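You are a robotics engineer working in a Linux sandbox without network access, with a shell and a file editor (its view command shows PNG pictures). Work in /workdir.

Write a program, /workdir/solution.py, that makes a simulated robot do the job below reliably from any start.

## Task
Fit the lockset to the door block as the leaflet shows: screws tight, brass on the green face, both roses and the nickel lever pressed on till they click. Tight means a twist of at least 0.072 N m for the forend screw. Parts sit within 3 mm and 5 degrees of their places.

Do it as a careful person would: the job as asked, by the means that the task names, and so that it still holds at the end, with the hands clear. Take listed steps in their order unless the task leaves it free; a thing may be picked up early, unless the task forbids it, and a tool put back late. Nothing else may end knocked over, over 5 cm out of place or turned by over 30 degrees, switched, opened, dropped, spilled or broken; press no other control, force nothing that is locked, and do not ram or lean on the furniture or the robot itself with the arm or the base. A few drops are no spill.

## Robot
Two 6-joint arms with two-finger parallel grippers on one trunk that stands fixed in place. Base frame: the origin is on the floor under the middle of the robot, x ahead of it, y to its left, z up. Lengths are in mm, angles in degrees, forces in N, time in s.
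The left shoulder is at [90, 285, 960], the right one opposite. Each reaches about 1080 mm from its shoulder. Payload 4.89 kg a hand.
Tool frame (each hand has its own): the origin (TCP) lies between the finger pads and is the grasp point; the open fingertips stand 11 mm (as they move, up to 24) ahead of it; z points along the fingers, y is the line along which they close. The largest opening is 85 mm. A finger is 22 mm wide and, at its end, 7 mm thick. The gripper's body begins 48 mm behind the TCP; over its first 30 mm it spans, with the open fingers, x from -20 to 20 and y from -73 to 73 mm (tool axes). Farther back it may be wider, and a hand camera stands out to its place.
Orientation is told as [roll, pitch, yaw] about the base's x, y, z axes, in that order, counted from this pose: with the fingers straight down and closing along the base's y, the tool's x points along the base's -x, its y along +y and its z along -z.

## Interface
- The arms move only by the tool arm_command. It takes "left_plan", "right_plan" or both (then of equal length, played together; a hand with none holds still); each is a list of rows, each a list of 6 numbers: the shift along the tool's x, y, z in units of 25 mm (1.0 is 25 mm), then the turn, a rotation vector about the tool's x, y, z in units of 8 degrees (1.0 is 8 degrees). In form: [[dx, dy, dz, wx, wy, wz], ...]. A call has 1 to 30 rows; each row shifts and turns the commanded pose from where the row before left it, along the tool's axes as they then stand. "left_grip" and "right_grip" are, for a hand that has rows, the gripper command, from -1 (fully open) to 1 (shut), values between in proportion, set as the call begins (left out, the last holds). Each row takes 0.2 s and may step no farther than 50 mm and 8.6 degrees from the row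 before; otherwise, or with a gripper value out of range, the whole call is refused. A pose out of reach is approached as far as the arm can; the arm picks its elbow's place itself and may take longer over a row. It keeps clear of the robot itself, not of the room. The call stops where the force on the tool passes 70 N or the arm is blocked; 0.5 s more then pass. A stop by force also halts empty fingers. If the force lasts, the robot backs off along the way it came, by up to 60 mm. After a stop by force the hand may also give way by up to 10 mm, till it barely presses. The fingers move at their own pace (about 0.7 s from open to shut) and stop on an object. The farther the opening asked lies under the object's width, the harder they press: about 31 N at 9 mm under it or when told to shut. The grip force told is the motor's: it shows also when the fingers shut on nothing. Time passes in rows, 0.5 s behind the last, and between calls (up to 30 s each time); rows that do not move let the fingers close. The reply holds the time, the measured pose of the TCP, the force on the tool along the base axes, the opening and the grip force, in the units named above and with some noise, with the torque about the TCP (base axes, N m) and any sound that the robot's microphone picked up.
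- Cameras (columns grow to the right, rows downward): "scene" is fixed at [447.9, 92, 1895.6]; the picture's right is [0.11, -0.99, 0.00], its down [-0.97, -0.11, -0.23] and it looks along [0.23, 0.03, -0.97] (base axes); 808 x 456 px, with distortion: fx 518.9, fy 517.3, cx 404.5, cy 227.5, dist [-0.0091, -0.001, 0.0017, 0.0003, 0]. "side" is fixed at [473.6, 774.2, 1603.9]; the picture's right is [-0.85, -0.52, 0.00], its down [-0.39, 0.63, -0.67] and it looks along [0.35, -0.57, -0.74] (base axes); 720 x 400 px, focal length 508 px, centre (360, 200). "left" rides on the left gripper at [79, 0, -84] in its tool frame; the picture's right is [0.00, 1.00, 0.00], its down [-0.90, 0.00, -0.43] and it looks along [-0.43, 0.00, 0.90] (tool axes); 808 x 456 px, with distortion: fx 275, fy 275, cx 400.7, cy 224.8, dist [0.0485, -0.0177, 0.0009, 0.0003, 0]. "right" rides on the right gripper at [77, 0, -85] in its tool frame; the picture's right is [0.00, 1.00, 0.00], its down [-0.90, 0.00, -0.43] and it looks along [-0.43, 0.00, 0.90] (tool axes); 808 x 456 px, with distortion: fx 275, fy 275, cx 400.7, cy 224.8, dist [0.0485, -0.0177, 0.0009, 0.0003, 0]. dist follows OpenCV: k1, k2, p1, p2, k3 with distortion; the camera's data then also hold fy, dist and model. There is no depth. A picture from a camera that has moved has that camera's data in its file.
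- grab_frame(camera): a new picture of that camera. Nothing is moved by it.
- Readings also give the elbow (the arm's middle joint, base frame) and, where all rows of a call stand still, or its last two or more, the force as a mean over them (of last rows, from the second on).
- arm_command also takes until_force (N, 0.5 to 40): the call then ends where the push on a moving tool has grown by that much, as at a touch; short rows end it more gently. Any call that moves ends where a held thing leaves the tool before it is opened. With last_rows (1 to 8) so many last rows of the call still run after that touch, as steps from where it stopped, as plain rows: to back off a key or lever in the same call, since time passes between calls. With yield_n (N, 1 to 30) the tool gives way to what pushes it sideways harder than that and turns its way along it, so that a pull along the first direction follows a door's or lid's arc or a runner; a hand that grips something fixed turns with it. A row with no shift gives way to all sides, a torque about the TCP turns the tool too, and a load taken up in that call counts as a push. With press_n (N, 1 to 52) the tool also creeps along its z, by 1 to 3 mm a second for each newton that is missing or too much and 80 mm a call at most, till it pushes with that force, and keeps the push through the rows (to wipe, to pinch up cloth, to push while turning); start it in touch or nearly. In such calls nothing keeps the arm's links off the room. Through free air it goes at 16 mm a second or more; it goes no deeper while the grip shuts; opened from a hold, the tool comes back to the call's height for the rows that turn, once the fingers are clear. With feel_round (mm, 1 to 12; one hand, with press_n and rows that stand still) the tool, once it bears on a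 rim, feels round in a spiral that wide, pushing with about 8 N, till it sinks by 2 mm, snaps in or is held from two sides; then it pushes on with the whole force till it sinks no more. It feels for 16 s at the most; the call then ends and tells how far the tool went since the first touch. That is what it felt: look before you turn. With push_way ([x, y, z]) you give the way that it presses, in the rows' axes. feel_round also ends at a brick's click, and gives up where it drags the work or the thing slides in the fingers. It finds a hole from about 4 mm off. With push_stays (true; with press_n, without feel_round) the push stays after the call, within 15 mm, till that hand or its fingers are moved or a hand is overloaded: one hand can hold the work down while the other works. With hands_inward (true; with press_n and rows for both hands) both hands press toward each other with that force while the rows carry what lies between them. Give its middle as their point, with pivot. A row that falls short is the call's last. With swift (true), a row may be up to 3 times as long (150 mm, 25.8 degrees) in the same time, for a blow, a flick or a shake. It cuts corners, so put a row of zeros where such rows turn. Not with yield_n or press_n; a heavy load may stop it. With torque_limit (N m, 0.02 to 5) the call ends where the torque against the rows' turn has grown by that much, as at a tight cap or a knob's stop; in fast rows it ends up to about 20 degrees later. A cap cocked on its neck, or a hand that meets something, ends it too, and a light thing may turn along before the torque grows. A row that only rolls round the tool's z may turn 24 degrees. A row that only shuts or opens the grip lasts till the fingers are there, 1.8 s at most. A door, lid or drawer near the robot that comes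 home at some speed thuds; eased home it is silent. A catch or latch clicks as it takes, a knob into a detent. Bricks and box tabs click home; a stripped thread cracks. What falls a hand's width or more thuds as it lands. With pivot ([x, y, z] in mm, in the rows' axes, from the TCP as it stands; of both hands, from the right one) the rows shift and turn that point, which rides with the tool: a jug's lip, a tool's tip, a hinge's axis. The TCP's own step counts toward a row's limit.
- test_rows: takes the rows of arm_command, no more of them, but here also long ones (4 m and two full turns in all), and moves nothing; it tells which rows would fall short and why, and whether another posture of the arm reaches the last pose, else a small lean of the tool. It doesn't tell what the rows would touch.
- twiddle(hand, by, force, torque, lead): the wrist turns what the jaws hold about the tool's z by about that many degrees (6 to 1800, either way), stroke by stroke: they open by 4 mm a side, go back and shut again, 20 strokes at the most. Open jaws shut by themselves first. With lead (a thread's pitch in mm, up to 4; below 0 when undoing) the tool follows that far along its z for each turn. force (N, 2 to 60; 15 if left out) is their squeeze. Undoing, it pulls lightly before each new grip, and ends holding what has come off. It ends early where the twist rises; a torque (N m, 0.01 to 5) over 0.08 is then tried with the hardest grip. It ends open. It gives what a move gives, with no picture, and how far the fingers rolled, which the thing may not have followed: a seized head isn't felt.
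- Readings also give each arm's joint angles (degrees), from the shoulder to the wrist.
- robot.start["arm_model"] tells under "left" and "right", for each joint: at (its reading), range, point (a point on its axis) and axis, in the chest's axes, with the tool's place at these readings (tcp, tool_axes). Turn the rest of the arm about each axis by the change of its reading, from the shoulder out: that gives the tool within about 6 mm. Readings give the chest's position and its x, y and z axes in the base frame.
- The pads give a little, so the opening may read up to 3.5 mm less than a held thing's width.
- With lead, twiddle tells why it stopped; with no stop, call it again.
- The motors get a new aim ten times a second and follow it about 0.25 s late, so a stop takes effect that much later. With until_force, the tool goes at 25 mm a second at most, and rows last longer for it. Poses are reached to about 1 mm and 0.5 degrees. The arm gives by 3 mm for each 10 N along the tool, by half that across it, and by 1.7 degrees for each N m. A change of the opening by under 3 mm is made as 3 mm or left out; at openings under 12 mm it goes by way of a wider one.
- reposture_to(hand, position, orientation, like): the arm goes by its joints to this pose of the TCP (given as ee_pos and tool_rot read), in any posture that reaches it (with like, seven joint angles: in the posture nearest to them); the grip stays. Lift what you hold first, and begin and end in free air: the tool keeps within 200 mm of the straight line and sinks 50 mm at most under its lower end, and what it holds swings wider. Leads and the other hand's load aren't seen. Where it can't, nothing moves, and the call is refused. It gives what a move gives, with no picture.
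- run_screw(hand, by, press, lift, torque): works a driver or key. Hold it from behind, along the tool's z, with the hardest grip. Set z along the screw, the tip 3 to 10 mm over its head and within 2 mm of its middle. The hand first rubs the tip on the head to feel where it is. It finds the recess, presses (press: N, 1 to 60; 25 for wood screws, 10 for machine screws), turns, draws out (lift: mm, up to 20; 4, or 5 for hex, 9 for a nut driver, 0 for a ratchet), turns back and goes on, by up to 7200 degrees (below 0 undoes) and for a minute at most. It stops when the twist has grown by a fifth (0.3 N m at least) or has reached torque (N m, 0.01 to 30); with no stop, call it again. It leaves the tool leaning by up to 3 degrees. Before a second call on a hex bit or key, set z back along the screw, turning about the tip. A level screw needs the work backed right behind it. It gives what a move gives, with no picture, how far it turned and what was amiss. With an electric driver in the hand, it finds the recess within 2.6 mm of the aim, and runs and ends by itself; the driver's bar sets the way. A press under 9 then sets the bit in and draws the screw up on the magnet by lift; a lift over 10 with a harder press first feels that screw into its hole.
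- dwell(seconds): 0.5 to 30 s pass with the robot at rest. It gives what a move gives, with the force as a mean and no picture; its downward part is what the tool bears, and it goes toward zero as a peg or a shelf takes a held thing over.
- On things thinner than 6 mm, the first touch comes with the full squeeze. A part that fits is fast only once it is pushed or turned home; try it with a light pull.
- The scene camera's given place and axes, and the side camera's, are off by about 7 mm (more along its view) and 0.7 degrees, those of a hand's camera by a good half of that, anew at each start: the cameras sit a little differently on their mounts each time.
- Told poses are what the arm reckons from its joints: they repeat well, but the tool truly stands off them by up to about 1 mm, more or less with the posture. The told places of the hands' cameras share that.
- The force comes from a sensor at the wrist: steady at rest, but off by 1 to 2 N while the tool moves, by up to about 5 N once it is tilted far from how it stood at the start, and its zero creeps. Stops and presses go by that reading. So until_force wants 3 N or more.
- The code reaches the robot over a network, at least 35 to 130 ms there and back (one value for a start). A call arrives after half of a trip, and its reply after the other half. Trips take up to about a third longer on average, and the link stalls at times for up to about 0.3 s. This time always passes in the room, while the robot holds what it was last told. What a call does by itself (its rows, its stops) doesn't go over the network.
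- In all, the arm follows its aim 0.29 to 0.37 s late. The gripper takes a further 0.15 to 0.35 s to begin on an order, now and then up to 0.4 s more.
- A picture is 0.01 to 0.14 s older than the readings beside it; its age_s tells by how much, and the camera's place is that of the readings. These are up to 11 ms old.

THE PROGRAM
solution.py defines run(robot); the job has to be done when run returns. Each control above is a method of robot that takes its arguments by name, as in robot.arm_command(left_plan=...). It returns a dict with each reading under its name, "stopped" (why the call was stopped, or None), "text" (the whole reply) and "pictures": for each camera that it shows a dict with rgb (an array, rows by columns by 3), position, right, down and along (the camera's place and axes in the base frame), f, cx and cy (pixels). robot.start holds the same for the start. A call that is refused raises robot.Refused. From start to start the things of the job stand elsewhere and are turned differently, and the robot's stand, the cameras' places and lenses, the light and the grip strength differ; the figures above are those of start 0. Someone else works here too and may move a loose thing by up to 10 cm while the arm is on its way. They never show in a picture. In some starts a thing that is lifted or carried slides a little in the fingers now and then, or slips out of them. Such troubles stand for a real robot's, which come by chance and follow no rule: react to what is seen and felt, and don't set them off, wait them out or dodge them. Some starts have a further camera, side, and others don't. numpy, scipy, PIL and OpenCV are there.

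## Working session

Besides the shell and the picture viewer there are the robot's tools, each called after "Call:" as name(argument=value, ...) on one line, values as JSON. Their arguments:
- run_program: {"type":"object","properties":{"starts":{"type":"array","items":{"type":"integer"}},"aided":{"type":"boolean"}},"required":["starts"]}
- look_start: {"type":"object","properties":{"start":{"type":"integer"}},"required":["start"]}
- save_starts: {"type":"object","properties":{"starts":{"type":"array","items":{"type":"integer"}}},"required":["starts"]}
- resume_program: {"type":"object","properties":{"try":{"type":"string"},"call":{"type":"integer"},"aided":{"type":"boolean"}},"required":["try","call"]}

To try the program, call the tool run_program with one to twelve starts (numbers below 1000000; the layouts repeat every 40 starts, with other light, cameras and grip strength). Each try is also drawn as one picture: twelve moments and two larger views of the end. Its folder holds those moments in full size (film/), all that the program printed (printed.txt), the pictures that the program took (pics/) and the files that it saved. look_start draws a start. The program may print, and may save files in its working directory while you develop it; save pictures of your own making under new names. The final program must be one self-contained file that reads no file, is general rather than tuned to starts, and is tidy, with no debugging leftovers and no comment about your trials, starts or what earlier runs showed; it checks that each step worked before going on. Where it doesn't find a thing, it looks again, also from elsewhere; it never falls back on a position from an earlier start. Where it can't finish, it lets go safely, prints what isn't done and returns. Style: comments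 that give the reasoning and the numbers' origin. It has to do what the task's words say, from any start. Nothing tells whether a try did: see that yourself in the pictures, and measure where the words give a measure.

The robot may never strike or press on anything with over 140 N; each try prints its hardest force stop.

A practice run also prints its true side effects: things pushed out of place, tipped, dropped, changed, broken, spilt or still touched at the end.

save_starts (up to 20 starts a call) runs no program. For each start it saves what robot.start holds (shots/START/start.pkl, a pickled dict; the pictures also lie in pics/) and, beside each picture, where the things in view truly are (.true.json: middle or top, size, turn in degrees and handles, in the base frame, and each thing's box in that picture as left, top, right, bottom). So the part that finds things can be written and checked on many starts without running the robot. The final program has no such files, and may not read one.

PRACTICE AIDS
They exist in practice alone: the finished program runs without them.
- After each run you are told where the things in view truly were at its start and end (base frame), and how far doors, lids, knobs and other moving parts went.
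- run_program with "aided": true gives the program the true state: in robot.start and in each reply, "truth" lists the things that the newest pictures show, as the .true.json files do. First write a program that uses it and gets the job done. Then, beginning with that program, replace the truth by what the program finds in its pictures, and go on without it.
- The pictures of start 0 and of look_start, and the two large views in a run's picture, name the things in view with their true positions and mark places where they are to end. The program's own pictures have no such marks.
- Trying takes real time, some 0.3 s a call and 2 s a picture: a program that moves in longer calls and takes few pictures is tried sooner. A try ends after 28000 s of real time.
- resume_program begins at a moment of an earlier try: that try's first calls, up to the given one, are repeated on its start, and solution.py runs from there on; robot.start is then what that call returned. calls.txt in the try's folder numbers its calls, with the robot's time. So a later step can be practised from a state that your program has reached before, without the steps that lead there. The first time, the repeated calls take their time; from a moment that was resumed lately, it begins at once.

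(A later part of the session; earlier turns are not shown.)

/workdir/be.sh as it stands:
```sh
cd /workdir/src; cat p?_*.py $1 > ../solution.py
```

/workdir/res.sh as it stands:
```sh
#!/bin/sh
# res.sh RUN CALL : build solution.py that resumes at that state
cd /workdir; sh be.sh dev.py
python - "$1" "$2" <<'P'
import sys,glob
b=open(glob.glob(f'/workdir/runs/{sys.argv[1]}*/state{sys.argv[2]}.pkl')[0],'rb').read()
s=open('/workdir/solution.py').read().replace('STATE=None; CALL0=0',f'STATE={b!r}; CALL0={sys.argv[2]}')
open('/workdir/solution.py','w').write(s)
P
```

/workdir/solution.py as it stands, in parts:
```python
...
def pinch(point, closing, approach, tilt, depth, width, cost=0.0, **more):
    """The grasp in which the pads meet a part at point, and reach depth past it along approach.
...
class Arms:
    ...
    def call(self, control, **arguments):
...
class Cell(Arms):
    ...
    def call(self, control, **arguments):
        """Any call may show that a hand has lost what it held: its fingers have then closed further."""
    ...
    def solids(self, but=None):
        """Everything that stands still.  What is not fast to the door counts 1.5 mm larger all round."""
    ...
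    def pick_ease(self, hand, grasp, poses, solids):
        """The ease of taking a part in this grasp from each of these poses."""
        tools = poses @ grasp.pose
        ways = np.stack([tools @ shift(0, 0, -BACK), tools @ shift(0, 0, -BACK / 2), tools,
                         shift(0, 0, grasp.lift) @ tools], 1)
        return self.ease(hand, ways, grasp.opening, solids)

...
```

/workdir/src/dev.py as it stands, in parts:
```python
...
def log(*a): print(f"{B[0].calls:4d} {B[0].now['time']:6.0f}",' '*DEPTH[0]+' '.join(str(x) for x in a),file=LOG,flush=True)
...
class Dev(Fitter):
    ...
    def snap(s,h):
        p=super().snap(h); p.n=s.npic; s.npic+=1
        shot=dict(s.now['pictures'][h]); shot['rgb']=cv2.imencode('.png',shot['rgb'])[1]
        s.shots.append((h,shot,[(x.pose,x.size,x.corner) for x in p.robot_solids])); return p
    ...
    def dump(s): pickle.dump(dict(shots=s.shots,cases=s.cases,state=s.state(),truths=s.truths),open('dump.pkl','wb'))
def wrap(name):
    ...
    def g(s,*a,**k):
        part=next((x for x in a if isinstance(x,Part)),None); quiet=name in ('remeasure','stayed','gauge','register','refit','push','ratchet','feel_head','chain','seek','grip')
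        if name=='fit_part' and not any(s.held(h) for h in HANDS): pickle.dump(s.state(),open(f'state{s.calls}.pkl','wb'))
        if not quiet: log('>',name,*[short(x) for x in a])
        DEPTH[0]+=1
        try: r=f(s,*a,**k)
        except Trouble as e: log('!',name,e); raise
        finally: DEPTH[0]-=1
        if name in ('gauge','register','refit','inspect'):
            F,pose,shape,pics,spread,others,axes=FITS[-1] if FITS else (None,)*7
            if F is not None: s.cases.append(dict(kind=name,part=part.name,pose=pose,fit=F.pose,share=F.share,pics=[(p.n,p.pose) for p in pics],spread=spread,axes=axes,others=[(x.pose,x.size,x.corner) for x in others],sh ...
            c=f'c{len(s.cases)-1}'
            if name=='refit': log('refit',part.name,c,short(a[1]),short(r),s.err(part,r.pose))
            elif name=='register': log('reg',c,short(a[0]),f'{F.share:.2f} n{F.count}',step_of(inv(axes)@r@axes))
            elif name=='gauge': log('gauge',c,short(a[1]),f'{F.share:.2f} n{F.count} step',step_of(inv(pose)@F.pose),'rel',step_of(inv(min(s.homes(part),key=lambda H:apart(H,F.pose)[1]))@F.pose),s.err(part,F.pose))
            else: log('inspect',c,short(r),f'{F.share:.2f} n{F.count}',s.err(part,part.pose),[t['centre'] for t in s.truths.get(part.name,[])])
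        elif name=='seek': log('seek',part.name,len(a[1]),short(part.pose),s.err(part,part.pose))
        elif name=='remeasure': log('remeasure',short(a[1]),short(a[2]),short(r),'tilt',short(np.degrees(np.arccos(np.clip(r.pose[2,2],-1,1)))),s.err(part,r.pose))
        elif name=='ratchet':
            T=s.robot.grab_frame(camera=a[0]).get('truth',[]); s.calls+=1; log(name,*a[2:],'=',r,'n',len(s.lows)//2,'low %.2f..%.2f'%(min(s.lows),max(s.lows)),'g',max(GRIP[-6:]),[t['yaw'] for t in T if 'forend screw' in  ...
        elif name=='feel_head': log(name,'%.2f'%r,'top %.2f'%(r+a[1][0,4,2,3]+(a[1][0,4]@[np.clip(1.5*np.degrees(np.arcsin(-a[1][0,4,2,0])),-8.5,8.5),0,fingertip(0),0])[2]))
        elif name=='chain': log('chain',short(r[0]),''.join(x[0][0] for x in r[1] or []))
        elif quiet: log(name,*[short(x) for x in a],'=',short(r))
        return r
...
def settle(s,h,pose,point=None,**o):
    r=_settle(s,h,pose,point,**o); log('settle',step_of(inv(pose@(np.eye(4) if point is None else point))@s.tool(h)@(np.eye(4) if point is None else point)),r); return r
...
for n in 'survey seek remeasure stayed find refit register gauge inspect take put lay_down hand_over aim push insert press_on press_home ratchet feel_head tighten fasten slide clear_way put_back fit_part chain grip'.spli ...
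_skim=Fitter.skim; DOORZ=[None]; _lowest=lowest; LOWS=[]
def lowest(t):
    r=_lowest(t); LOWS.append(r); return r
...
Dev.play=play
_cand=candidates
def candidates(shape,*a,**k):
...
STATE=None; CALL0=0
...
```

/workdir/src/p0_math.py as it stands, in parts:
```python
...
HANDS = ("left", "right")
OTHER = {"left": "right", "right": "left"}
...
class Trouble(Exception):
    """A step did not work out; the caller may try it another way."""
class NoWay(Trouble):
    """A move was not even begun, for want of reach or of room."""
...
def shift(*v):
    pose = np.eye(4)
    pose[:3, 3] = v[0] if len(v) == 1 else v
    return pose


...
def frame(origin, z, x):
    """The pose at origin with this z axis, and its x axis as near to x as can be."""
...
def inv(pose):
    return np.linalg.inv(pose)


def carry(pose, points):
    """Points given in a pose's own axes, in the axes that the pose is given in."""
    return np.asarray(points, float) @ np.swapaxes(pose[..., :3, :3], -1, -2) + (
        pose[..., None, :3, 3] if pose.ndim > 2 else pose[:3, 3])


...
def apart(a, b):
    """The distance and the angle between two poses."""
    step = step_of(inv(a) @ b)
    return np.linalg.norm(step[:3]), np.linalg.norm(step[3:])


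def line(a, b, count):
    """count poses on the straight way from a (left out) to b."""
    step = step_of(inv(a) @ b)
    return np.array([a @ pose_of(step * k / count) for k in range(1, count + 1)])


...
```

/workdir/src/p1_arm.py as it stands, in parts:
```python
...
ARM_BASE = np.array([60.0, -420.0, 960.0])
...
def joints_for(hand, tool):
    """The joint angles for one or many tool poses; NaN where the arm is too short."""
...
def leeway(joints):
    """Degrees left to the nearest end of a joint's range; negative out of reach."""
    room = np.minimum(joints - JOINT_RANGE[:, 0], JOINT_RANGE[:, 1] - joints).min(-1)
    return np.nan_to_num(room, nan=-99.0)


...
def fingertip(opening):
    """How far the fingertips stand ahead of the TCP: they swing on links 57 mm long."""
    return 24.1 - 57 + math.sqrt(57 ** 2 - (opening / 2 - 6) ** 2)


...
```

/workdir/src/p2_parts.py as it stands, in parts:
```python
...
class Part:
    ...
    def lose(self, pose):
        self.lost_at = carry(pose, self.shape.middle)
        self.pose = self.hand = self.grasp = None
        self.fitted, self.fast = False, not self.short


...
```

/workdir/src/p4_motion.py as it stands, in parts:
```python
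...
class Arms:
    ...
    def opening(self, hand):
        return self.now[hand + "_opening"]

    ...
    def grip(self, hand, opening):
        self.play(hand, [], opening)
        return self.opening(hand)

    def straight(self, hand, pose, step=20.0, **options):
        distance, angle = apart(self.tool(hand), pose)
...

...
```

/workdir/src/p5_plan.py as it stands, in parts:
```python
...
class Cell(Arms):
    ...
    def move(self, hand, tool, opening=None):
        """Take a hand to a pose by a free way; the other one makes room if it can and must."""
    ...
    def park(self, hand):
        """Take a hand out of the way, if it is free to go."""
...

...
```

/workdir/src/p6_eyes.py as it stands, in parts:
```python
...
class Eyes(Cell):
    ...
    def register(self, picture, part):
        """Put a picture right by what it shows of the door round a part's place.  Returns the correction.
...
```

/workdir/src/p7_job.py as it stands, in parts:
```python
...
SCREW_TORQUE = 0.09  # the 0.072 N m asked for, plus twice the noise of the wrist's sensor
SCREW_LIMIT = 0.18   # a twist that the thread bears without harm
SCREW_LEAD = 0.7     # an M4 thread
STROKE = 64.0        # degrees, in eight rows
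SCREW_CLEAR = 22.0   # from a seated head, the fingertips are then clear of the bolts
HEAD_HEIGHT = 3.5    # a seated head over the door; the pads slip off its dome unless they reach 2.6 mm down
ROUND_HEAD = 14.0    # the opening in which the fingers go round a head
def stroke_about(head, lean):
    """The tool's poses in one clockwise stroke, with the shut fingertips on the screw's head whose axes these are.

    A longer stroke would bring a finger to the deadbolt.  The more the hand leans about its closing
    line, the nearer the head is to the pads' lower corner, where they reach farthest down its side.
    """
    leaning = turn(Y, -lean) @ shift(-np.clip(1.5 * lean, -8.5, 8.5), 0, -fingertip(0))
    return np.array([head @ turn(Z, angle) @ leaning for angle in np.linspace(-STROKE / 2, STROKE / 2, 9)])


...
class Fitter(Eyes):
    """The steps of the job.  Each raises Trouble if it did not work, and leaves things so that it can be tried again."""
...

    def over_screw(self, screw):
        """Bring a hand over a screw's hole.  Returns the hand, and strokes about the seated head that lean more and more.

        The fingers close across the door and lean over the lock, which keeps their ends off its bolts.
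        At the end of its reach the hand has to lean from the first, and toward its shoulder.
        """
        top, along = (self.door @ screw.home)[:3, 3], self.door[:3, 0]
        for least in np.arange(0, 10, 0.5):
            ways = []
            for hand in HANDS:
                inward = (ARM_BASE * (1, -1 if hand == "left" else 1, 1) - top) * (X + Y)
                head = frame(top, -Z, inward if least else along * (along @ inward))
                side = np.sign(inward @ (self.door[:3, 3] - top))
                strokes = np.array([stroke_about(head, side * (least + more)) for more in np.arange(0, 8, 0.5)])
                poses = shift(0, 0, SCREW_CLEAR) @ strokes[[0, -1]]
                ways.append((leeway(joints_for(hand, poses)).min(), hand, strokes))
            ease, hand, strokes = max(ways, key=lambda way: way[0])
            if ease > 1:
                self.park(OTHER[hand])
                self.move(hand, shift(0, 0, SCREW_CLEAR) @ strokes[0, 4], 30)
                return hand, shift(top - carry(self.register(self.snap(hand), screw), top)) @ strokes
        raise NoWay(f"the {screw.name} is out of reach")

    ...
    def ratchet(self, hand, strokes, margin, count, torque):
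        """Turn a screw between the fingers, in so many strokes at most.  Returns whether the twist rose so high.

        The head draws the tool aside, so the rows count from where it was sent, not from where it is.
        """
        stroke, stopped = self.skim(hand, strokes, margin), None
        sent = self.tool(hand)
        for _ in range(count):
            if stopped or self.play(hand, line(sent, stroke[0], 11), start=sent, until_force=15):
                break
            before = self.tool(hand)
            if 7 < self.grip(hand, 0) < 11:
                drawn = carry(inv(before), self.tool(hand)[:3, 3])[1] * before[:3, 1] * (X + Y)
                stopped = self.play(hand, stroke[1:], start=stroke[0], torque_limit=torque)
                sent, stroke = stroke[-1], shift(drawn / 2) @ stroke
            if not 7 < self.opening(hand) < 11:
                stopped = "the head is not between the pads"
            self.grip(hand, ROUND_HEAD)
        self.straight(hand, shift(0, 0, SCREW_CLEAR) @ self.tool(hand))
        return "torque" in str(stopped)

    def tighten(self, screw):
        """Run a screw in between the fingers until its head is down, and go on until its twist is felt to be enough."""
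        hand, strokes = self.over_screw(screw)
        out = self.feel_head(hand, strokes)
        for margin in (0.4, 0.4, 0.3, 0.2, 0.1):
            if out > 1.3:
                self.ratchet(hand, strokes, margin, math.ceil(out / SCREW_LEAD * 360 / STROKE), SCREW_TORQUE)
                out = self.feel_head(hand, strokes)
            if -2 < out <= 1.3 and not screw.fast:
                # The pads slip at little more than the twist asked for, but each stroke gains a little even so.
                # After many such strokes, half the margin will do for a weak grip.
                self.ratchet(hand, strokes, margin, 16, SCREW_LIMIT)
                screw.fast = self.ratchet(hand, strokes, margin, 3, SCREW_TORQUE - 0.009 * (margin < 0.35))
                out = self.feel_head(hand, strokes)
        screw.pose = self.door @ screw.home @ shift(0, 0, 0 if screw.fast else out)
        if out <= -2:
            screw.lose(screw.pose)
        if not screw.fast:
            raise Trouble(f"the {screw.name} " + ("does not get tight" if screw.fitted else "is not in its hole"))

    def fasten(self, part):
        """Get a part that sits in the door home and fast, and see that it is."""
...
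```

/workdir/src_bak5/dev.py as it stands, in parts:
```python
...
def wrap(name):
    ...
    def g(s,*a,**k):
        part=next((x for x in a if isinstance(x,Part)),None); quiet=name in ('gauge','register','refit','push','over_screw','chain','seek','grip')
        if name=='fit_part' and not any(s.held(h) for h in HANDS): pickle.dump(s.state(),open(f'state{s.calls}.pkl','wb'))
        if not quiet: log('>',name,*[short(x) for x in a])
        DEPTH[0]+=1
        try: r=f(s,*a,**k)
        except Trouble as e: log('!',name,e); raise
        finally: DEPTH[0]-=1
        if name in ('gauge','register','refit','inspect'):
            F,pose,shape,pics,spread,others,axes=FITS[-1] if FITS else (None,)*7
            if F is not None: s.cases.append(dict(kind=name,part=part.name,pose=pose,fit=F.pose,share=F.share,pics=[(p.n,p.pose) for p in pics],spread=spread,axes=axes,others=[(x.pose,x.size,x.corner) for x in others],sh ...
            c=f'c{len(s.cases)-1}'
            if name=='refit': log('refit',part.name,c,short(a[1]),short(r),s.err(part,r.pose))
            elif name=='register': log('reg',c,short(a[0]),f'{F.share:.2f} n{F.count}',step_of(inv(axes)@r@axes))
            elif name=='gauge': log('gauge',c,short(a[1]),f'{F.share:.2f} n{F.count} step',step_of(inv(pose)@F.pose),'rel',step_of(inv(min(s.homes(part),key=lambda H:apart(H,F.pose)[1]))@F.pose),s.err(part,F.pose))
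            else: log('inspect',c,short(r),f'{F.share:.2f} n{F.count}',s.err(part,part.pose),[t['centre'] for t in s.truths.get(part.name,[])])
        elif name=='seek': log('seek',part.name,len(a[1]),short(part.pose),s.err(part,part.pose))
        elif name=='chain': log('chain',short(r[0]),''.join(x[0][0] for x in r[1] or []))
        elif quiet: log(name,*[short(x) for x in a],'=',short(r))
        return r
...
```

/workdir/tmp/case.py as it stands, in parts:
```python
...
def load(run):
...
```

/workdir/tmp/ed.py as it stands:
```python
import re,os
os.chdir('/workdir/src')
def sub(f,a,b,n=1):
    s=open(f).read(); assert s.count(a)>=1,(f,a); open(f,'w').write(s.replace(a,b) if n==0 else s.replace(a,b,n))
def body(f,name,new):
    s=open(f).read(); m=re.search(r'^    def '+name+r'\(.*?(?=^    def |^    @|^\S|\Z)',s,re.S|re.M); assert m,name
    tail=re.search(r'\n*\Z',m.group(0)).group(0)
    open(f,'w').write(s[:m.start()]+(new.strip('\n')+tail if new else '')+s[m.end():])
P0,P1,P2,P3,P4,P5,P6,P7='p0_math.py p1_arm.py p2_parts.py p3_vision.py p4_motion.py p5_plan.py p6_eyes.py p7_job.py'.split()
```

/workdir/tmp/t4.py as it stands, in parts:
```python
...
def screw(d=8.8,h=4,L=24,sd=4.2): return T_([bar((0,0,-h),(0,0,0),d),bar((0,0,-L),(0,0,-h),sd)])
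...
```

```bash
cd /workdir/tmp; cat > e11.py <<'E'
from ed import *
import re
sub(P7,'SCREW_LEAD = 0.7     # an M4 thread','SCREW_LEAD = 0.8     # the head sinks by 5 mm in a good six turns')
sub(P7,'np.clip(1.5 * lean, -8.5, 8.5)','min(2 * lean, 9)')
body(P7,'over_screw','''
    def over_screw(self, screw):
        """Bring a hand over a screw's hole.  Returns the hand, and its stroke about the seated head.

        The fingers close across the door, which keeps them off the bolts.  At the end of its reach
        the hand leans toward its shoulder instead.
        """
        top, along = (self.door @ screw.home)[:3, 3], self.door[:3, 0]
        for lean in np.arange(0, 12, 0.5):
            ways = []
            for hand in HANDS:
                inward = (ARM_BASE * (1, -1 if hand == "left" else 1, 1) - top) * (X + Y)
                stroke = stroke_about(frame(top, -Z, inward if lean else along * (along @ inward)), lean)
                ways.append((leeway(joints_for(hand, shift(0, 0, SCREW_CLEAR) @ stroke)).min(), hand, stroke))
            ease, hand, stroke = max(ways, key=lambda way: way[0])
            if ease > 0:
                self.park(OTHER[hand])
                self.move(hand, shift(0, 0, SCREW_CLEAR) @ stroke[4], 30)
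                return hand, shift(top - carry(self.register(self.snap(hand), screw), top)) @ stroke
        raise NoWay(f"the {screw.name} is out of reach")
''')
body(P7,'feel_head','''
    def feel(self, hand, seat, opening, depth):
        """Lower the fingertips over a screw's hole until they touch something, by so much below seat at most."""
        self.grip(hand, opening)
        self.settle(hand, shift(0, 0, 12) @ seat, until_force=5)
        self.straight(hand, shift(0, 0, -depth) @ seat, 2, until_force=4)

    def feel_head(self, hand, stroke):
        """Returns how high a screw's head stands over its seat: -4 on the bare forend."""
        self.feel(hand, stroke[4], 0, 4)
        out = (self.tool(hand) - stroke[4])[2, 3]
        self.straight(hand, shift(0, 0, SCREW_CLEAR) @ stroke[4])
        return out

    def feel_door(self, hand, stroke):
        """Returns the height of the door's edge beside a screw, and leaves the open fingers round its head."""
        self.feel(hand, stroke[4], ROUND_HEAD, HEAD_HEIGHT + 3)
        self.play(hand, [shift(0, 0, -1) @ self.tool(hand)], still=2)   # after the touch, the hand has given way
        door = lowest(self.tool(hand))
        found = abs(door - self.door[2, 3]) < 2.3
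        self.straight(hand, shift(0, 0, 4 if found else SCREW_CLEAR) @ self.tool(hand))
        if not found:
            raise Trouble("the fingers do not get down round the screw's head")
        return door
''')
body(P7,'skim','''
    def hover(self, hand, pose, low, high):
        """Bring the tool over a pose, with its fingertips between two heights.

        A move of under a millimetre is left out or overdone, so it gets there in hops.
        """
        pose = shift(0, 0, (low + high) / 2 - lowest(pose)) @ pose
        for _ in range(10):
            tool = self.tool(hand)
            if low < lowest(tool) < high and np.linalg.norm((tool - pose)[:2, 3]) < 0.7 and apart(tool, pose)[1] < 1:
                break
            goal = line(tool, pose, 4)[2]
            self.play(hand, [shift(0, 0, 3) @ goal, goal], still=2)
''')
body(P7,'ratchet','''
    def centred(self, hand, stroke, pose):
        """The stroke, moved to where the pinched head draws the tool from this pose of it; None if no head is pinched."""
        if not 7 < self.opening(hand) < 11:
            return None
        closing = pose[:3, 1] * (X + Y)
        return shift(0.7 * closing * (closing @ (self.tool(hand) - pose)[:3, 3])) @ stroke

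    def ratchet(self, hand, stroke, margin, count, torque, out=0.0):
        """Turn a screw between the fingers, in so many strokes at most.  Returns whether the twist rose so high.

        The fingertips must not rub on the door.  They keep a margin over it, and more while the head
        still stands out.  A mere roll keeps the tool's height; a leaning tool is lifted to turn back.
        """
        door, stopped = self.feel_door(hand, stroke), None
        lift = shift(0, 0, 3 * (stroke[0, 2, 2] > -0.99999))
        back = [*lift @ stroke[::-1], stroke[0]]
        self.play(hand, stroke[3::-1], start=stroke[4], until_force=15)
        for done in range(count):
            spare = max(out - 1.5 - SCREW_LEAD * done * STROKE / 360, 0)
            self.hover(hand, stroke[0], door + margin - 0.2, door + margin + 0.2 + spare)
            self.grip(hand, 0)
            pinched = self.centred(hand, stroke, stroke[0])
            if pinched is not None:
                stopped = self.play(hand, stroke[1:], start=stroke[0], torque_limit=torque)
                turned = self.centred(hand, pinched, pinched[-1])
                stroke = pinched if turned is None else turned
                stopped = stopped and (stopped if turned is not None else "slipped off")
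            self.grip(hand, ROUND_HEAD)
            if pinched is None or stopped or self.play(hand, back, start=inv(lift) @ back[0], until_force=15):
                break
        self.straight(hand, shift(0, 0, SCREW_CLEAR) @ self.tool(hand))
        return "torque" in str(stopped)
''')
body(P7,'tighten','''
    def tighten(self, screw):
        """Run a screw in between the fingers until its head is down, and go on until its twist is felt to be enough."""
        hand, stroke = self.over_screw(screw)
        out = self.feel_head(hand, stroke)
        for margin in (0.5, 0.45, 0.35, 0.25, 0.2):
            if out > 1.3:
                self.ratchet(hand, stroke, margin, math.ceil(out / SCREW_LEAD * 360 / STROKE), SCREW_TORQUE, out)
                out = self.feel_head(hand, stroke)
            if -2 < out <= 1.3 and not screw.fast:
                # The pads slip at little more than the twist asked for, but each stroke gains a little even so.
                # After many such strokes, half the margin will do for a weak grip.
                self.ratchet(hand, stroke, margin, 16, SCREW_LIMIT)
                screw.fast = self.ratchet(hand, stroke, margin, 3, SCREW_TORQUE - 0.009 * (margin < 0.4))
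                out = self.feel_head(hand, stroke)
        screw.pose = self.door @ screw.home @ shift(0, 0, 0 if screw.fast else out)
        if out <= -2:
            screw.lose(screw.pose)
        if not screw.fast:
            raise Trouble(f"the {screw.name} " + ("does not get tight" if screw.fitted else "is not in its hole"))
''')
D='dev.py'
s=open(D).read()
a=s.index('_skim=Fitter.skim'); b=s.index('_cand=candidates')
s=s[:a]+'''_fd=Fitter.feel_door; DOORZ=[None]
def feel_door(s,h,stroke):
    r=_fd(s,h,stroke); DOORZ[0]=r; s.lows=[]; s.hops=0; s.fz=[]; s.fxy=[]; s.lean=np.degrees(np.arccos(min(-stroke[0,2,2],1))); return r
Dev.feel_door=feel_door
_play=Fitter.play; HOV=[0]
def play(s,h,poses,*a,**k):
    r=_play(s,h,poses,*a,**k); F=s.now[h+'_contact_force']
    if k.get('start') is not None or HOV[0]:
        kind='hop' if HOV[0] else 'ret' if 'until_force' in k else 'stroke'; s.hops+=HOV[0]; low=lowest(s.tool(h))-DOORZ[0]
        if kind=='stroke': s.lows.append(low); s.fxy.append(np.hypot(*F[:2]))
        log('grip c',kind,'low %.2f'%low,(s.tool(h)-poses[-1])[:2,3],F,s.now[h+'_ft_torque'][2],s.opening(h))
    return r
Dev.play=play
_hover=Fitter.hover
def hover(s,*a):
    HOV[0]=1
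    try: _hover(s,*a)
    finally: HOV[0]=0
Dev.hover=hover
'''+s[b:]
s=s.replace("log(name,*a[2:],'=',r,'n',len(s.lows)//2,'low %.2f..%.2f'%(min(s.lows),max(s.lows)),","log(name,*a[2:5],'=',r,'n',len(s.lows),'hops',s.hops,'lean %.1f door %.2f low %.2f..%.2f fxy %.1f'%(s.lean,DOORZ[0],min(s.lows,default=9),max(s.lows[-8:],default=9),max(s.fxy[-8:],default=0)),").replace("a[1][0,4,:3,3]","a[1][4,:3,3]")
s=re.sub(r"        elif name=='feel_head':.*\n","        elif name=='feel_head': log(name,'%.2f'%r,'top %.2f'%(r+a[1][4,2,3]-fingertip(0)))\n",s)
open(D,'w').write(s)
E
python e11.py; cd ..; sh be.sh dev.py; python -c "import solution"
```

```text
(no output)
```

Call:
run_program(starts=[23,29], aided=true)

```text
start 23: the program ran to its end; ended at 1872 s after 915 calls; force stops 0; side effects: none; picture: runs/065_start23/film.png
truly, at the start (base frame, mm): mortise lock middle [920.0, 152.0, 780.0], turned -83.0 degrees; brass lever middle [753.0, 251.0, 729.0], turned -1.0 degrees; thumbturn cylinder middle [810.0, -224.0, 757.0], turned 134.0 degrees; forend screw middle [995.0, -45.0, 723.0], turned -39.0 degrees; forend screw middle [699.0, 80.0, 723.0], turned -162.0 degrees; brass rose middle [876.0, 338.0, 725.0], turned 48.0 degrees; nickel rose middle [820.0, -130.0, 725.0], turned 134.0 degrees; nickel lever middle [748.0, -400.0, 729.0], turned -117.0 degrees
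truly, at the end (base frame, mm): mortise lock middle [820.0, -20.0, 869.0], turned -90.0 degrees; brass lever middle [850.0, -3.0, 797.0], turned -121.0 degrees; thumbturn cylinder middle [793.0, -33.0, 842.0], turned -90.0 degrees; forend screw middle [752.0, -20.0, 892.0], turned 178.0 degrees; forend screw middle [888.0, -20.0, 892.0], turned 91.0 degrees; brass rose middle [850.0, 7.0, 843.0], turned 0.0 degrees; nickel rose middle [850.0, -47.0, 843.0], turned 0.0 degrees; nickel lever middle [852.0, -81.0, 797.0], turned -1.0 degrees
truly, parts that move: way bar (green end pushed in: it drives in; red: o slides from -5 (shut) to 5 (open) mm: 5 at the start, 5 to 5 on the way, 5 at the end; electric cross screwdriver shaft turns from 0 (shut) to 360 (open) degrees: -0 at the start, -0 to -0 on the way, -0 at the end
LEFT [] time 1872.3 calls 914 pics 73 cpu 52
OFF [] grip 36.5

start 29: the program ran to its end; ended at 1886 s after 882 calls; force stops 0; side effects: none; picture: runs/065_start29/film.png
truly, at the start (base frame, mm): mortise lock middle [892.0, 269.0, 780.0], turned -99.0 degrees; brass lever middle [717.0, 349.0, 729.0], turned -5.0 degrees; thumbturn cylinder middle [695.0, 132.0, 757.0], turned -130.0 degrees; forend screw middle [983.0, 42.0, 723.0], turned 148.0 degrees; forend screw middle [716.0, 205.0, 723.0], turned 84.0 degrees; brass rose middle [981.0, 162.0, 725.0], turned -161.0 degrees; nickel rose middle [893.0, 174.0, 725.0], turned -167.0 degrees; nickel lever middle [841.0, -295.0, 729.0], turned -127.0 degrees; drilled block middle [730.0, -100.0, 729.0], turned -90.0 degrees
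truly, at the end (base frame, mm): mortise lock middle [820.0, 80.0, 869.0], turned -90.0 degrees; brass lever middle [850.0, 97.0, 797.0], turned -104.0 degrees; thumbturn cylinder middle [793.0, 67.0, 842.0], turned 90.0 degrees; forend screw middle [888.0, 80.0, 892.0], turned -160.0 degrees; forend screw middle [752.0, 80.0, 892.0], turned 121.0 degrees; brass rose middle [850.0, 107.0, 843.0], turned 0.0 degrees; nickel rose middle [850.0, 53.0, 843.0], turned 180.0 degrees; nickel lever middle [851.0, 19.0, 797.0], turned -2.0 degrees
truly, parts that move: way bar (green end pushed in: it drives in; red: o slides from -5 (shut) to 5 (open) mm: 5 at the start, 5 to 5 on the way, 5 at the end; electric cross screwdriver shaft turns from 0 (shut) to 360 (open) degrees: -0 at the start, -0 to -0 on the way, -0 at the end
LEFT [] time 1885.4 calls 881 pics 80 cpu 52
OFF [] grip 32.6
```

```bash
cd /workdir; cat > sc <<'E'
#!/bin/sh
for r in "$@"; do echo "== $r"; grep -E 'ratchet|feel_head|> tighten|! tighten' runs/$r/log.txt | sed -E 's/ +/ /g; s/^ ?([0-9]+) [0-9]+ /\1 /; s/forend //' | cut -c1-130; done
E
chmod +x sc; ./sc 065_start23 065_start29; grep 'grip c' runs/065_start23/log.txt | sed -E 's/ +/ /g; s/grip c //' | cut -d' ' -f2,4- | sed -n '112,150p'
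```

```text
== 065_start23
92 > tighten far screw
99 feel_head 5.38 top 909.72
291 ratchet 0.5 38 0.09 = True n 35 hops 45 lean 8.5 door 899.84 low -0.03..0.51 fxy 5.5 g 35.7 [111.0]
296 feel_head 0.48 top 904.82
411 ratchet 0.5 16 0.18 = False n 16 hops 42 lean 8.5 door 899.83 low -0.06..0.63 fxy 2.5 g 35.7 [91.0]
426 ratchet 0.5 3 0.09 = True n 1 hops 4 lean 8.5 door 899.92 low 0.89..0.89 fxy 0.5 g 36.2 [91.0]
433 feel_head 0.58 top 904.92
465 > tighten near screw
471 feel_head 5.30 top 908.62
630 ratchet 0.5 38 0.09 = True n 35 hops 12 lean 0.0 door 900.07 low 0.10..0.44 fxy 1.6 g 35.8 [-165.0]
634 feel_head 0.70 top 904.02
724 ratchet 0.5 16 0.18 = False n 16 hops 16 lean 0.0 door 900.11 low -0.07..0.38 fxy 3.0 g 36.1 [178.0]
742 ratchet 0.5 3 0.09 = True n 1 hops 4 lean 0.0 door 900.02 low 0.57..0.57 fxy 0.9 g 36.0 [178.0]
746 feel_head 0.40 top 903.72
== 065_start29
107 > tighten far screw
115 feel_head 5.02 top 909.02
287 ratchet 0.5 36 0.09 = True n 34 hops 29 lean 2.0 door 900.36 low 0.13..0.48 fxy 3.5 g 31.9 [-141.0]
291 feel_head 0.42 top 904.42
379 ratchet 0.5 16 0.18 = False n 16 hops 16 lean 2.0 door 899.90 low 0.17..0.51 fxy 3.6 g 32.1 [-161.0]
392 ratchet 0.5 3 0.09 = True n 1 hops 2 lean 2.0 door 900.27 low 0.14..0.14 fxy 0.9 g 32.1 [-161.0]
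396 feel_head 0.32 top 904.32
415 > tighten near screw
421 feel_head 5.37 top 909.02
581 ratchet 0.5 38 0.09 = True n 35 hops 13 lean 0.0 door 900.27 low 0.11..0.48 fxy 0.8 g 31.7 [131.0]
585 feel_head 0.57 top 904.22
671 ratchet 0.5 16 0.18 = False n 16 hops 13 lean 0.0 door 900.20 low 0.04..0.91 fxy 2.0 g 31.8 [121.0]
684 ratchet 0.5 3 0.09 = True n 1 hops 2 lean 0.0 door 900.31 low 0.21..0.21 fxy 0.7 g 32.0 [121.0]
688 feel_head 0.37 top 904.02
284 ret low 0.39 [-0.8 -0.2] [0.4, -0.6, 0.5] 0.0 13.7
285 hop low 0.16 [0. 0.3] [0.5, -0.7, 0.8] -0.01 13.7
286 hop low 0.36 [-0.1 0.1] [0.5, -0.4, 1.1] -0.01 13.7
288 stroke low 0.22 [-1.6 4.8] [-0.2, -1.3, 0.4] -0.09 8.7
303 ret low 2.84 [ 1.6 -0.3] [0.8, -0.7, 0.7] 0.0 14.0
304 hop low 0.82 [-0.2 -0.1] [0.3, -0.5, 0.4] -0.01 14.0
305 hop low 1.18 [-0.9 -0. ] [0.7, -0.5, 0.5] -0.01 14.0
306 hop low 0.18 [0.6 0.4] [0.7, -0.5, 0.9] -0.01 14.0
307 hop low 0.38 [0.2 0.3] [0.0, -0.5, 0.7] -0.02 14.0
309 stroke low 3.38 [-0.3 -1. ] [0.7, -3.2, 7.2] 0.02 0.0
311 ret low 0.25 [-0.5 -0.9] [0.7, -0.6, 1.1] 0.0 14.0
312 hop low 0.69 [-0. 0.5] [0.6, -0.4, 0.7] -0.01 14.0
314 stroke low 0.80 [-0.6 0.4] [0.0, -0.9, 0.9] -0.02 8.7
316 ret low 0.03 [-0.6 -0.3] [0.4, -0.5, 0.5] 0.0 13.7
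317 hop low 0.43 [-0.5 0.4] [0.4, -0.6, 1.0] 0.0 13.7
318 hop low 0.83 [-0.4 0.3] [-0.1, -0.6, 0.7] -0.04 13.7
319 hop low 0.23 [ 0.9 -0.7] [0.2, -0.4, 0.7] -0.02 13.7
320 hop low 0.73 [-0.5 0.7] [0.1, -0.5, 0.6] -0.01 13.7
321 hop low 0.20 [ 0.5 -0.6] [0.0, -0.5, 1.0] -0.03 13.7
322 hop low 0.43 [0.1 0.1] [0.2, -0.4, 0.7] -0.03 13.7
324 stroke low -0.06 [-0.3 0.2] [0.0, -0.1, 0.6] -0.05 8.7
326 ret low 0.31 [-0.8 -0.4] [0.3, -0.5, 0.8] -0.02 14.3
327 hop low 0.01 [0.3 0.6] [0.0, -0.6, 0.8] -0.02 14.3
328 hop low 0.31 [0.3 0.5] [0.0, -0.1, 0.3] -0.05 14.3
330 stroke low 0.29 [-0.3 0.2] [0.8, -0.2, 0.7] -0.02 8.7
332 ret low 0.35 [-0.7 0.3] [0.2, -0.5, 0.8] -0.01 13.7
333 hop low 0.25 [0.2 0.2] [0.3, -0.7, 0.8] -0.02 13.7
334 hop low 0.29 [ 0.2 -0.1] [0.5, -0.6, 0.9] -0.01 13.7
335 hop low 0.35 [-0.7 -0.2] [0.2, -0.6, 1.1] -0.01 13.7
337 stroke low 0.17 [-1. 0.1] [1.0, 1.3, 0.5] 0.03 8.7
339 ret low 0.09 [-0.6 -0.5] [0.3, -0.7, 0.6] -0.02 13.7
340 hop low 0.69 [-0.4 0.6] [0.5, -0.4, 0.4] 0.0 13.7
341 hop low 0.29 [0.6 0.5] [0.1, -0.9, 0.8] -0.02 13.7
342 hop low 1.00 [-0.5 -1.3] [-0.1, -0.6, 0.4] -0.03 13.7
343 hop low 0.13 [0.6 0.6] [0.2, -0.6, 1.0] -0.01 13.7
344 hop low 0.53 [0.5 0.3] [0.3, -0.7, 0.7] -0.01 13.7
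346 stroke low 0.14 [-0.4 -0. ] [0.1, -3.0, 0.7] 0.0 8.7
348 ret low 0.46 [-0.7 0.4] [0.2, -0.6, 0.4] -0.01 13.7
349 hop low 0.09 [ 0.3 -0. ] [-0.2, -0.6, 0.3] -0.02 13.7
```

```bash
cd /workdir/tmp; cat > e12.py <<'E'
from ed import *
import re
sub(P7,"self.move(hand, shift(0, 0, SCREW_CLEAR) @ stroke[4], 30)","self.move(hand, shift(0, 0, SCREW_CLEAR) @ stroke[-1], 30)")
sub(P7,"stroke[4]","stroke[-1]",0)
sub(P7,"goal = line(tool, pose, 4)[2]","goal = line(tool, pose, 5)[2]")
body(P7,'centred','''
    def centre(self, hand, stroke, at):
        """Move a stroke toward where the pinched head has drawn the tool from its pose with this index."""
        closing = stroke[at, :3, 1] * (X + Y)
        stroke[:, :3, 3] += 0.7 * closing * (closing @ (self.tool(hand) - stroke[at])[:3, 3])
''')
body(P7,'ratchet','''
    def ratchet(self, hand, stroke, margin, count, torque, out=0.0):
        """Turn a screw between the fingers, in so many strokes at most.  Returns whether the twist rose so high.

        The fingertips must not rub on the door.  They keep a margin over it, and more while the head
        still stands out.  A mere roll keeps the tool's height; a leaning tool is lifted to turn back.
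        """
        door, stopped = self.feel_door(hand, stroke), None
        lift = shift(0, 0, 0 if np.allclose(stroke[0, :3, 2], -Z) else 3)
        for done in range(count):
            if self.play(hand, [*lift @ stroke[::-1], stroke[0]], start=stroke[-1], until_force=15):
                break
            spare = max(out - 1.5 - SCREW_LEAD * done * STROKE / 360, 0)
            self.hover(hand, stroke[0], door + margin - 0.2, door + margin + 0.2 + spare)
            if not 7 < self.grip(hand, 0) < 11:
                break
            self.centre(hand, stroke, 0)
            stopped = self.play(hand, stroke[1:], start=stroke[0], torque_limit=torque)
            if stopped:
                break
            if self.opening(hand) > 7:
                self.centre(hand, stroke, -1)
            self.grip(hand, ROUND_HEAD)
        stiff = "torque" in str(stopped) and self.opening(hand) > 7
        self.grip(hand, ROUND_HEAD)
        self.straight(hand, shift(0, 0, SCREW_CLEAR) @ self.tool(hand))
        return stiff
''')
E
python e12.py; cd ..; sh be.sh dev.py; python -c "import solution"; W=210 ./lg 065_start23 860 | grep -v -E 'chain|refit' | tail -42
```

```text
 860 1740 > hand_over nickel lever left G(w19 z[0.0, 0.0, -1.0] f0) [795.2 -176.2 879.5]
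 862 1742 gauge c69 [pic60r] 0.84 n170 step [0.5 0.6 0.4 -0.8 0.5 -0.5] rel [-35.7 -55.1 123. 86.5 -76.1 3.4] E[-1. -0.8 0.3]
 865 1748 gauge c70 [pic61r pic62l] 0.75 n289 step [-0.2 -0.6 -0.7 1. -0.7 1.3] rel [-35. -54.6 123.1 86.6 -77.8 4.4] E[-0.6 -0.8 0.4]
 870 1756 > hand_over nickel lever right G(w19 z[1.0, 0.0, 0.0] f1) [757.6 52.9 886.9]
 873 1764 gauge c71 [pic63l] 0.76 n87 step [1.9 -0.9 -3. 0. -3.3 0.2] rel [-41.3 -92.3 -105.4 -145.1 -16.4 78. ] E[0.4 -0.1 -1.2]
 876 1768 gauge c72 [pic64l pic65r] 0.67 n217 step [-0.8 0.2 2.3 -0.4 1.1 -0.4] rel [-43.6 -92.4 -106.1 -145.9 -16.9 76.6] E[0.4 0.5 0.2]
 881 1776 > insert nickel lever
 887 1798 gauge c75 [pic66l pic67r] 0.74 n322 step [-3. -0.6 2.1 -0.1 2.3 0.1] rel [-1.6 -1.2 39.4 -0.1 2.8 0.5] E[0. -1. -0.2]
 890 1809 > press_on brass lever left 40.0
 892 1816 * l [850.4 92.7 853.2] F [-0.6, -1.1, 0.6] T 0.02 op 0.0 TOUCH
 893 1818 * l [851.3 91.9 854.7] F [-7.1, 40.0, 2.5] T -0.08 op 0.0 
 896 1824 * r [850.2 -93.4 852.8] F [0.6, -1.0, -0.6] T -0.11 op 18.8 TOUCH
 896 1824 push nickel lever [850.2 -53.5 843.9] 8 = 2.4
 897 1826 * r [850.1 -91.8 852.9] F [-0.1, -3.7, -1.2] T -0.12 op 18.8 heard: snap | TOUCH
 897 1826 push nickel lever [850.2 -53.5 843.9] 24.0 = 1.0
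 906 1846 inspect c78 1.7 0.69 n284 E[-2.2 -1.6 0.5] [[852.0, -81.0, 797.0]]
 907 1852 > put_back
 909 1857 > fit_part thumbturn cylinder
 913 1866 inspect c82 0.9 0.65 n247 E[-0.1 -1.9 1. ] [[793.0, -33.0, 842.0]]
```

```bash
cd /workdir; python - <<'E'
import pickle,glob
for r in sorted(glob.glob('runs/05[5-8]_*')+glob.glob('runs/06[15]_*')):
    try: d=pickle.load(open(r+'/dump.pkl','rb'))
    except Exception as e: continue
    t=d['truths']
    if 'nickel lever' in t and t['nickel lever'][0]['centre'][2]>780:
        print(r[5:],[{k:v for k,v in t[n][0].items() if k not in('name','box','boxes')} for n in ('nickel lever',)], t['brass lever'][0]['centre'],t['brass lever'][0]['size'], t['nickel rose'][0]['centre'])
E
W=200 ./lg 058_start35 815 | grep -v -E 'chain|refit' | tail -22
```

```text
057_start29 [{'centre': [850.0, 19.0, 797.0], 'size': [110.0, 19.0, 56.0], 'yaw': -2.0, 'tilt': 90, 'foot_top_z': [742.0, 852.0]}] [850.0, 97.0, 797.0] [110.0, 19.0, 142.0] [850.0, 53.0, 843.0]
057_start7 [{'centre': [801.0, -66.0, 798.0], 'size': [110.0, 19.0, 56.0], 'yaw': -104.0, 'tilt': 90, 'foot_top_z': [743.0, 852.0]}] [800.0, 46.0, 797.0] [110.0, 19.0, 142.0] [800.0, 3.0, 843.0]
057_start8 [{'centre': [849.0, -31.0, 797.0], 'size': [110.0, 19.0, 56.0], 'yaw': -103.0, 'tilt': 90, 'foot_top_z': [743.0, 852.0]}] [850.0, 47.0, 797.0] [110.0, 19.0, 142.0] [850.0, 3.0, 843.0]
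058_start23 [{'centre': [851.0, -81.0, 797.0], 'size': [110.0, 19.0, 56.0], 'yaw': -1.0, 'tilt': 90, 'foot_top_z': [742.0, 852.0]}] [850.0, -3.0, 797.0] [110.0, 19.0, 142.0] [850.0, -47.0, 843.0]
058_start35 [{'centre': [789.0, 86.0, 797.0], 'size': [110.0, 19.0, 56.0], 'yaw': 136.0, 'tilt': 90, 'foot_top_z': [742.0, 853.0]}] [846.0, 139.0, 797.0] [110.0, 19.0, 142.0] [815.0, 108.0, 843.0]
058_start4 [{'centre': [800.0, 19.0, 797.0], 'size': [110.0, 19.0, 56.0], 'yaw': -2.0, 'tilt': 90, 'foot_top_z': [742.0, 852.0]}] [800.0, 97.0, 797.0] [110.0, 19.0, 142.0] [800.0, 53.0, 843.0]
058_start7 [{'centre': [802.0, -31.0, 797.0], 'size': [110.0, 19.0, 56.0], 'yaw': -1.0, 'tilt': 90, 'foot_top_z': [742.0, 852.0]}] [800.0, 47.0, 797.0] [110.0, 19.0, 142.0] [800.0, 3.0, 843.0]
061_start23 [{'centre': [850.0, -81.0, 797.0], 'size': [110.0, 19.0, 56.0], 'yaw': -21.0, 'tilt': 90, 'foot_top_z': [743.0, 852.0]}] [850.0, -3.0, 797.0] [110.0, 19.0, 142.0] [850.0, -47.0, 843.0]
061_start29 [{'centre': [851.0, 19.0, 797.0], 'size': [110.0, 19.0, 56.0], 'yaw': -4.0, 'tilt': 90, 'foot_top_z': [743.0, 852.0]}] [851.0, 97.0, 797.0] [110.0, 19.0, 142.0] [850.0, 53.0, 843.0]
065_start23 [{'centre': [852.0, -81.0, 797.0], 'size': [110.0, 19.0, 56.0], 'yaw': -1.0, 'tilt': 90, 'foot_top_z': [742.0, 852.0]}] [850.0, -3.0, 797.0] [110.0, 19.0, 142.0] [850.0, -47.0, 843.0]
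065_start29 [{'centre': [851.0, 19.0, 797.0], 'size': [110.0, 19.0, 56.0], 'yaw': -2.0, 'tilt': 90, 'foot_top_z': [742.0, 852.0]}] [850.0, 97.0, 797.0] [110.0, 19.0, 142.0] [850.0, 53.0, 843.0]
 815 1941 inspect c96 0.0 0.88 n201 E[-0.2 2.1 1.4] [[846.0, 138.0, 797.0]]
 815 1941 > fit_part nickel lever
 815 1941 > take nickel lever left G(w19 z[0.0, -1.0, 0.0] f0) [629.1 -57.9 731.3]
 821 1954 > hand_over nickel lever right G(w19 z[1.0, 0.0, 0.0] f1) [570.4 -195.6 834.1]
 824 1964 gauge c98 [pic92l] 0.73 n172 step [0.7 -0.7 -0.3 -1. -0. -0.5] rel [10.9 40.4 384.3 -150. 51. 18.6] E[-0.5 1.8 0.5]
 827 1970 gauge c99 [pic93l pic94r] 0.65 n274 step [0.5 -2.3 0.1 0. 0.2 1.5] rel [12.7 41.9 384.6 -149.5 53. 18.8] E[-0.2 1.3 -0.7]
 832 1979 > insert nickel lever
 838 1998 gauge c102 [pic95l pic96r] 0.67 n284 step [-1.2 0.3 -1.2 1.1 -0. 0.5] rel [-2.6 -0.2 36.6 1.2 0.3 0.7] E[-0. 0.3 -0.1]
 840 2004 > press_on brass lever left 40.0
 842 2011 * l [904.5 212.9 855. ] F [4.5, -0.4, 0.9] T -0.33 op 0.0 TOUCH
 843 2014 * l [901.6 213.6 857.7] F [34.8, 22.7, 0.7] T 0.27 op 0.0 
 847 2022 * r [782.4 73.1 852.2] F [2.4, -2.7, -1.7] T -0.08 op 18.8 TOUCH
 847 2022 push nickel lever [811.9 105.7 844.3] 8 = 2.7
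 848 2023 * r [783.8 74.2 851.8] F [3.6, -0.9, -2.1] T -0.06 op 18.8 heard: snap | TOUCH
 848 2023 push nickel lever [811.9 105.7 844.3] 24.0 = 1.2
 857 2046 inspect c105 1.8 0.68 n288 E[1.5 -1.3 1.4] [[789.0, 86.0, 797.0]]
 858 2051 > put_back
 860 2057 > fit_part thumbturn cylinder
 864 2069 inspect c109 0.8 0.67 n255 E[-1.2 0.8 1.9] [[785.0, 158.0, 842.0]]
```

```bash
cd /workdir; ls runs/065_start23/state*; sh res.sh 065_start23 909; cat >> solution.py <<'E'

def run(robot):
    st=pickle.loads(STATE); robot.start.setdefault('pictures',{}); b=Dev(robot)
    for p,v in zip(b.parts+b.furniture,st.pop('parts')): p.pose,p.fitted,p.fast,p.lost_at=v
    b.__dict__.update(st); part=b.parts[7]; h='right'
    def tr(tag):
        T=b.call('grab_frame',camera='scene')['truth']+b.call('grab_frame',camera=h)['truth']; print(tag,{t['name']:(t['centre'],t['yaw']) for t in T if 'lever' in t['name']},b.now[h+'_contact_force'],b.tool(h)[:3,3])
    G=[pinch((65,0,46),s*Y,-Z,t,8,18.7) for s in (-1,1) for t in (-60,-45,-30,0,30,45,60)]
    E=[b.pick_ease(h,g,part.pose[None],b.solids(but=part))[0] for g in G]; print(E); g=G[int(np.argmax(E))]
    T=part.pose@g.pose; b.move(h,T@shift(0,0,-40),40); b.straight(h,T,5,until_force=6); tr('before')
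    for dx in (0,-2,-4,3):
        b.settle(h,shift(dx,0,0)@T); b.grip(h,0); tr(f'pinch {dx}'); b.grip(h,40); b.play(h,[],still=8); tr('  open')
E
```

```text
runs/065_start23/state433.pkl
runs/065_start23/state48.pkl
runs/065_start23/state73.pkl
runs/065_start23/state746.pkl
runs/065_start23/state767.pkl
runs/065_start23/state788.pkl
runs/065_start23/state810.pkl
runs/065_start23/state854.pkl
runs/065_start23/state909.pkl
```

Call:
resume_program(try="065_start23", call=909, aided=true)

```text
start 23: the program ran to its end; ended at 1896 s after 40 calls; force stops 0; side effects: none; picture: runs/066_start23/film.png
truly, at the start (base frame, mm): mortise lock middle [920.0, 152.0, 780.0], turned -83.0 degrees; brass lever middle [753.0, 251.0, 729.0], turned -1.0 degrees; thumbturn cylinder middle [810.0, -224.0, 757.0], turned 134.0 degrees; forend screw middle [995.0, -45.0, 723.0], turned -39.0 degrees; forend screw middle [699.0, 80.0, 723.0], turned -162.0 degrees; brass rose middle [876.0, 338.0, 725.0], turned 48.0 degrees; nickel rose middle [820.0, -130.0, 725.0], turned 134.0 degrees; nickel lever middle [748.0, -400.0, 729.0], turned -117.0 degrees
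truly, at the end (base frame, mm): mortise lock middle [820.0, -20.0, 869.0], turned -90.0 degrees; brass lever middle [850.0, -3.0, 797.0], turned -116.0 degrees; thumbturn cylinder middle [793.0, -33.0, 842.0], turned -90.0 degrees; forend screw middle [752.0, -20.0, 892.0], turned 178.0 degrees; forend screw middle [888.0, -20.0, 892.0], turned 91.0 degrees; brass rose middle [850.0, 7.0, 843.0], turned 0.0 degrees; nickel rose middle [850.0, -47.0, 843.0], turned 0.0 degrees; nickel lever middle [852.0, -81.0, 797.0], turned -1.0 degrees; slotted block middle [942.0, 158.0, 742.0], turned -83.0 degrees; drilled block middle [730.0, -200.0, 729.0], turned -90.0 degrees; way bar (green end pushed in: it drives in; red: o middle [967.0, -275.0, 828.0], slid to 5.0 (shut -5.0, open 5.0); electric cross screwdriver middle [972.0, -274.0, 879.0], turned -80.0 degrees; tool block middle [980.0, -316.0, 755.0], turned -80.0 degrees; leaflet middle [1142.0, 185.0, 853.0], turned -95.0 degrees; cross screwdriver middle [987.0, -356.0, 821.0], turned -80.0 degrees
truly, parts that move: way bar (green end pushed in: it drives in; red: o slides from -5 (shut) to 5 (open) mm: 5 at the start, 5 to 5 on the way, 5 at the end; electric cross screwdriver shaft turns from 0 (shut) to 360 (open) degrees: -0 at the start, -0 to -0 on the way, -0 at the end
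[np.float64(-99.0), np.float64(-99.0), np.float64(-99.0), np.float64(-99.0), np.float64(18.13816337119077), np.float64(22.0), np.float64(22.0), np.float64(22.0), np.float64(22.0), np.float64(18.13816337119077), np.float64(-99.0), np.float64(-99.0), np.float64(-99.0), np.float64(-99.0)]
before {'brass lever': ([850.0, -3.0, 797.0], -121.0), 'nickel lever': ([852.0, -81.0, 797.0], -1.0)} [-0.2, 0.3, -1.0] [ 849.3 -117.8  787.9]
pinch 0 {'brass lever': ([850.0, -3.0, 797.0], 179.0), 'nickel lever': ([850.0, -81.0, 797.0], 0.0)} [-0.2, 0.7, -1.2] [ 850.2 -117.8  787.1]
  open {'brass lever': ([851.0, -3.0, 797.0], -122.0), 'nickel lever': ([851.0, -81.0, 797.0], -1.0)} [-0.2, 0.9, -1.1] [ 850.2 -117.8  787.1]
pinch -2 {'brass lever': ([848.0, -3.0, 798.0], 178.0), 'nickel lever': ([849.0, -81.0, 797.0], 175.0)} [0.1, 0.7, -1.1] [ 848.1 -118.   787.9]
  open {'brass lever': ([851.0, -3.0, 797.0], -118.0), 'nickel lever': ([851.0, -81.0, 797.0], -1.0)} [-0.4, 0.7, -1.5] [ 847.5 -117.9  787.6]
pinch -4 {'brass lever': ([848.0, -3.0, 798.0], 178.0), 'nickel lever': ([848.0, -81.0, 798.0], 177.0)} [1.9, 0.4, -1.6] [ 846.8 -118.   787.4]
  open {'brass lever': ([850.0, -3.0, 797.0], -112.0), 'nickel lever': ([851.0, -81.0, 797.0], -1.0)} [0.2, 0.5, -1.2] [ 846.  -117.4  787.3]
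pinch 3 {'brass lever': ([850.0, -3.0, 797.0], 178.0), 'nickel lever': ([852.0, -81.0, 797.0], 1.0)} [-0.3, 0.6, -1.0] [ 852.6 -117.2  786.7]
  open {'brass lever': ([850.0, -3.0, 797.0], -116.0), 'nickel lever': ([852.0, -81.0, 797.0], -1.0)} [-0.2, 0.6, -1.2] [ 852.6 -117.2  786.7]
```

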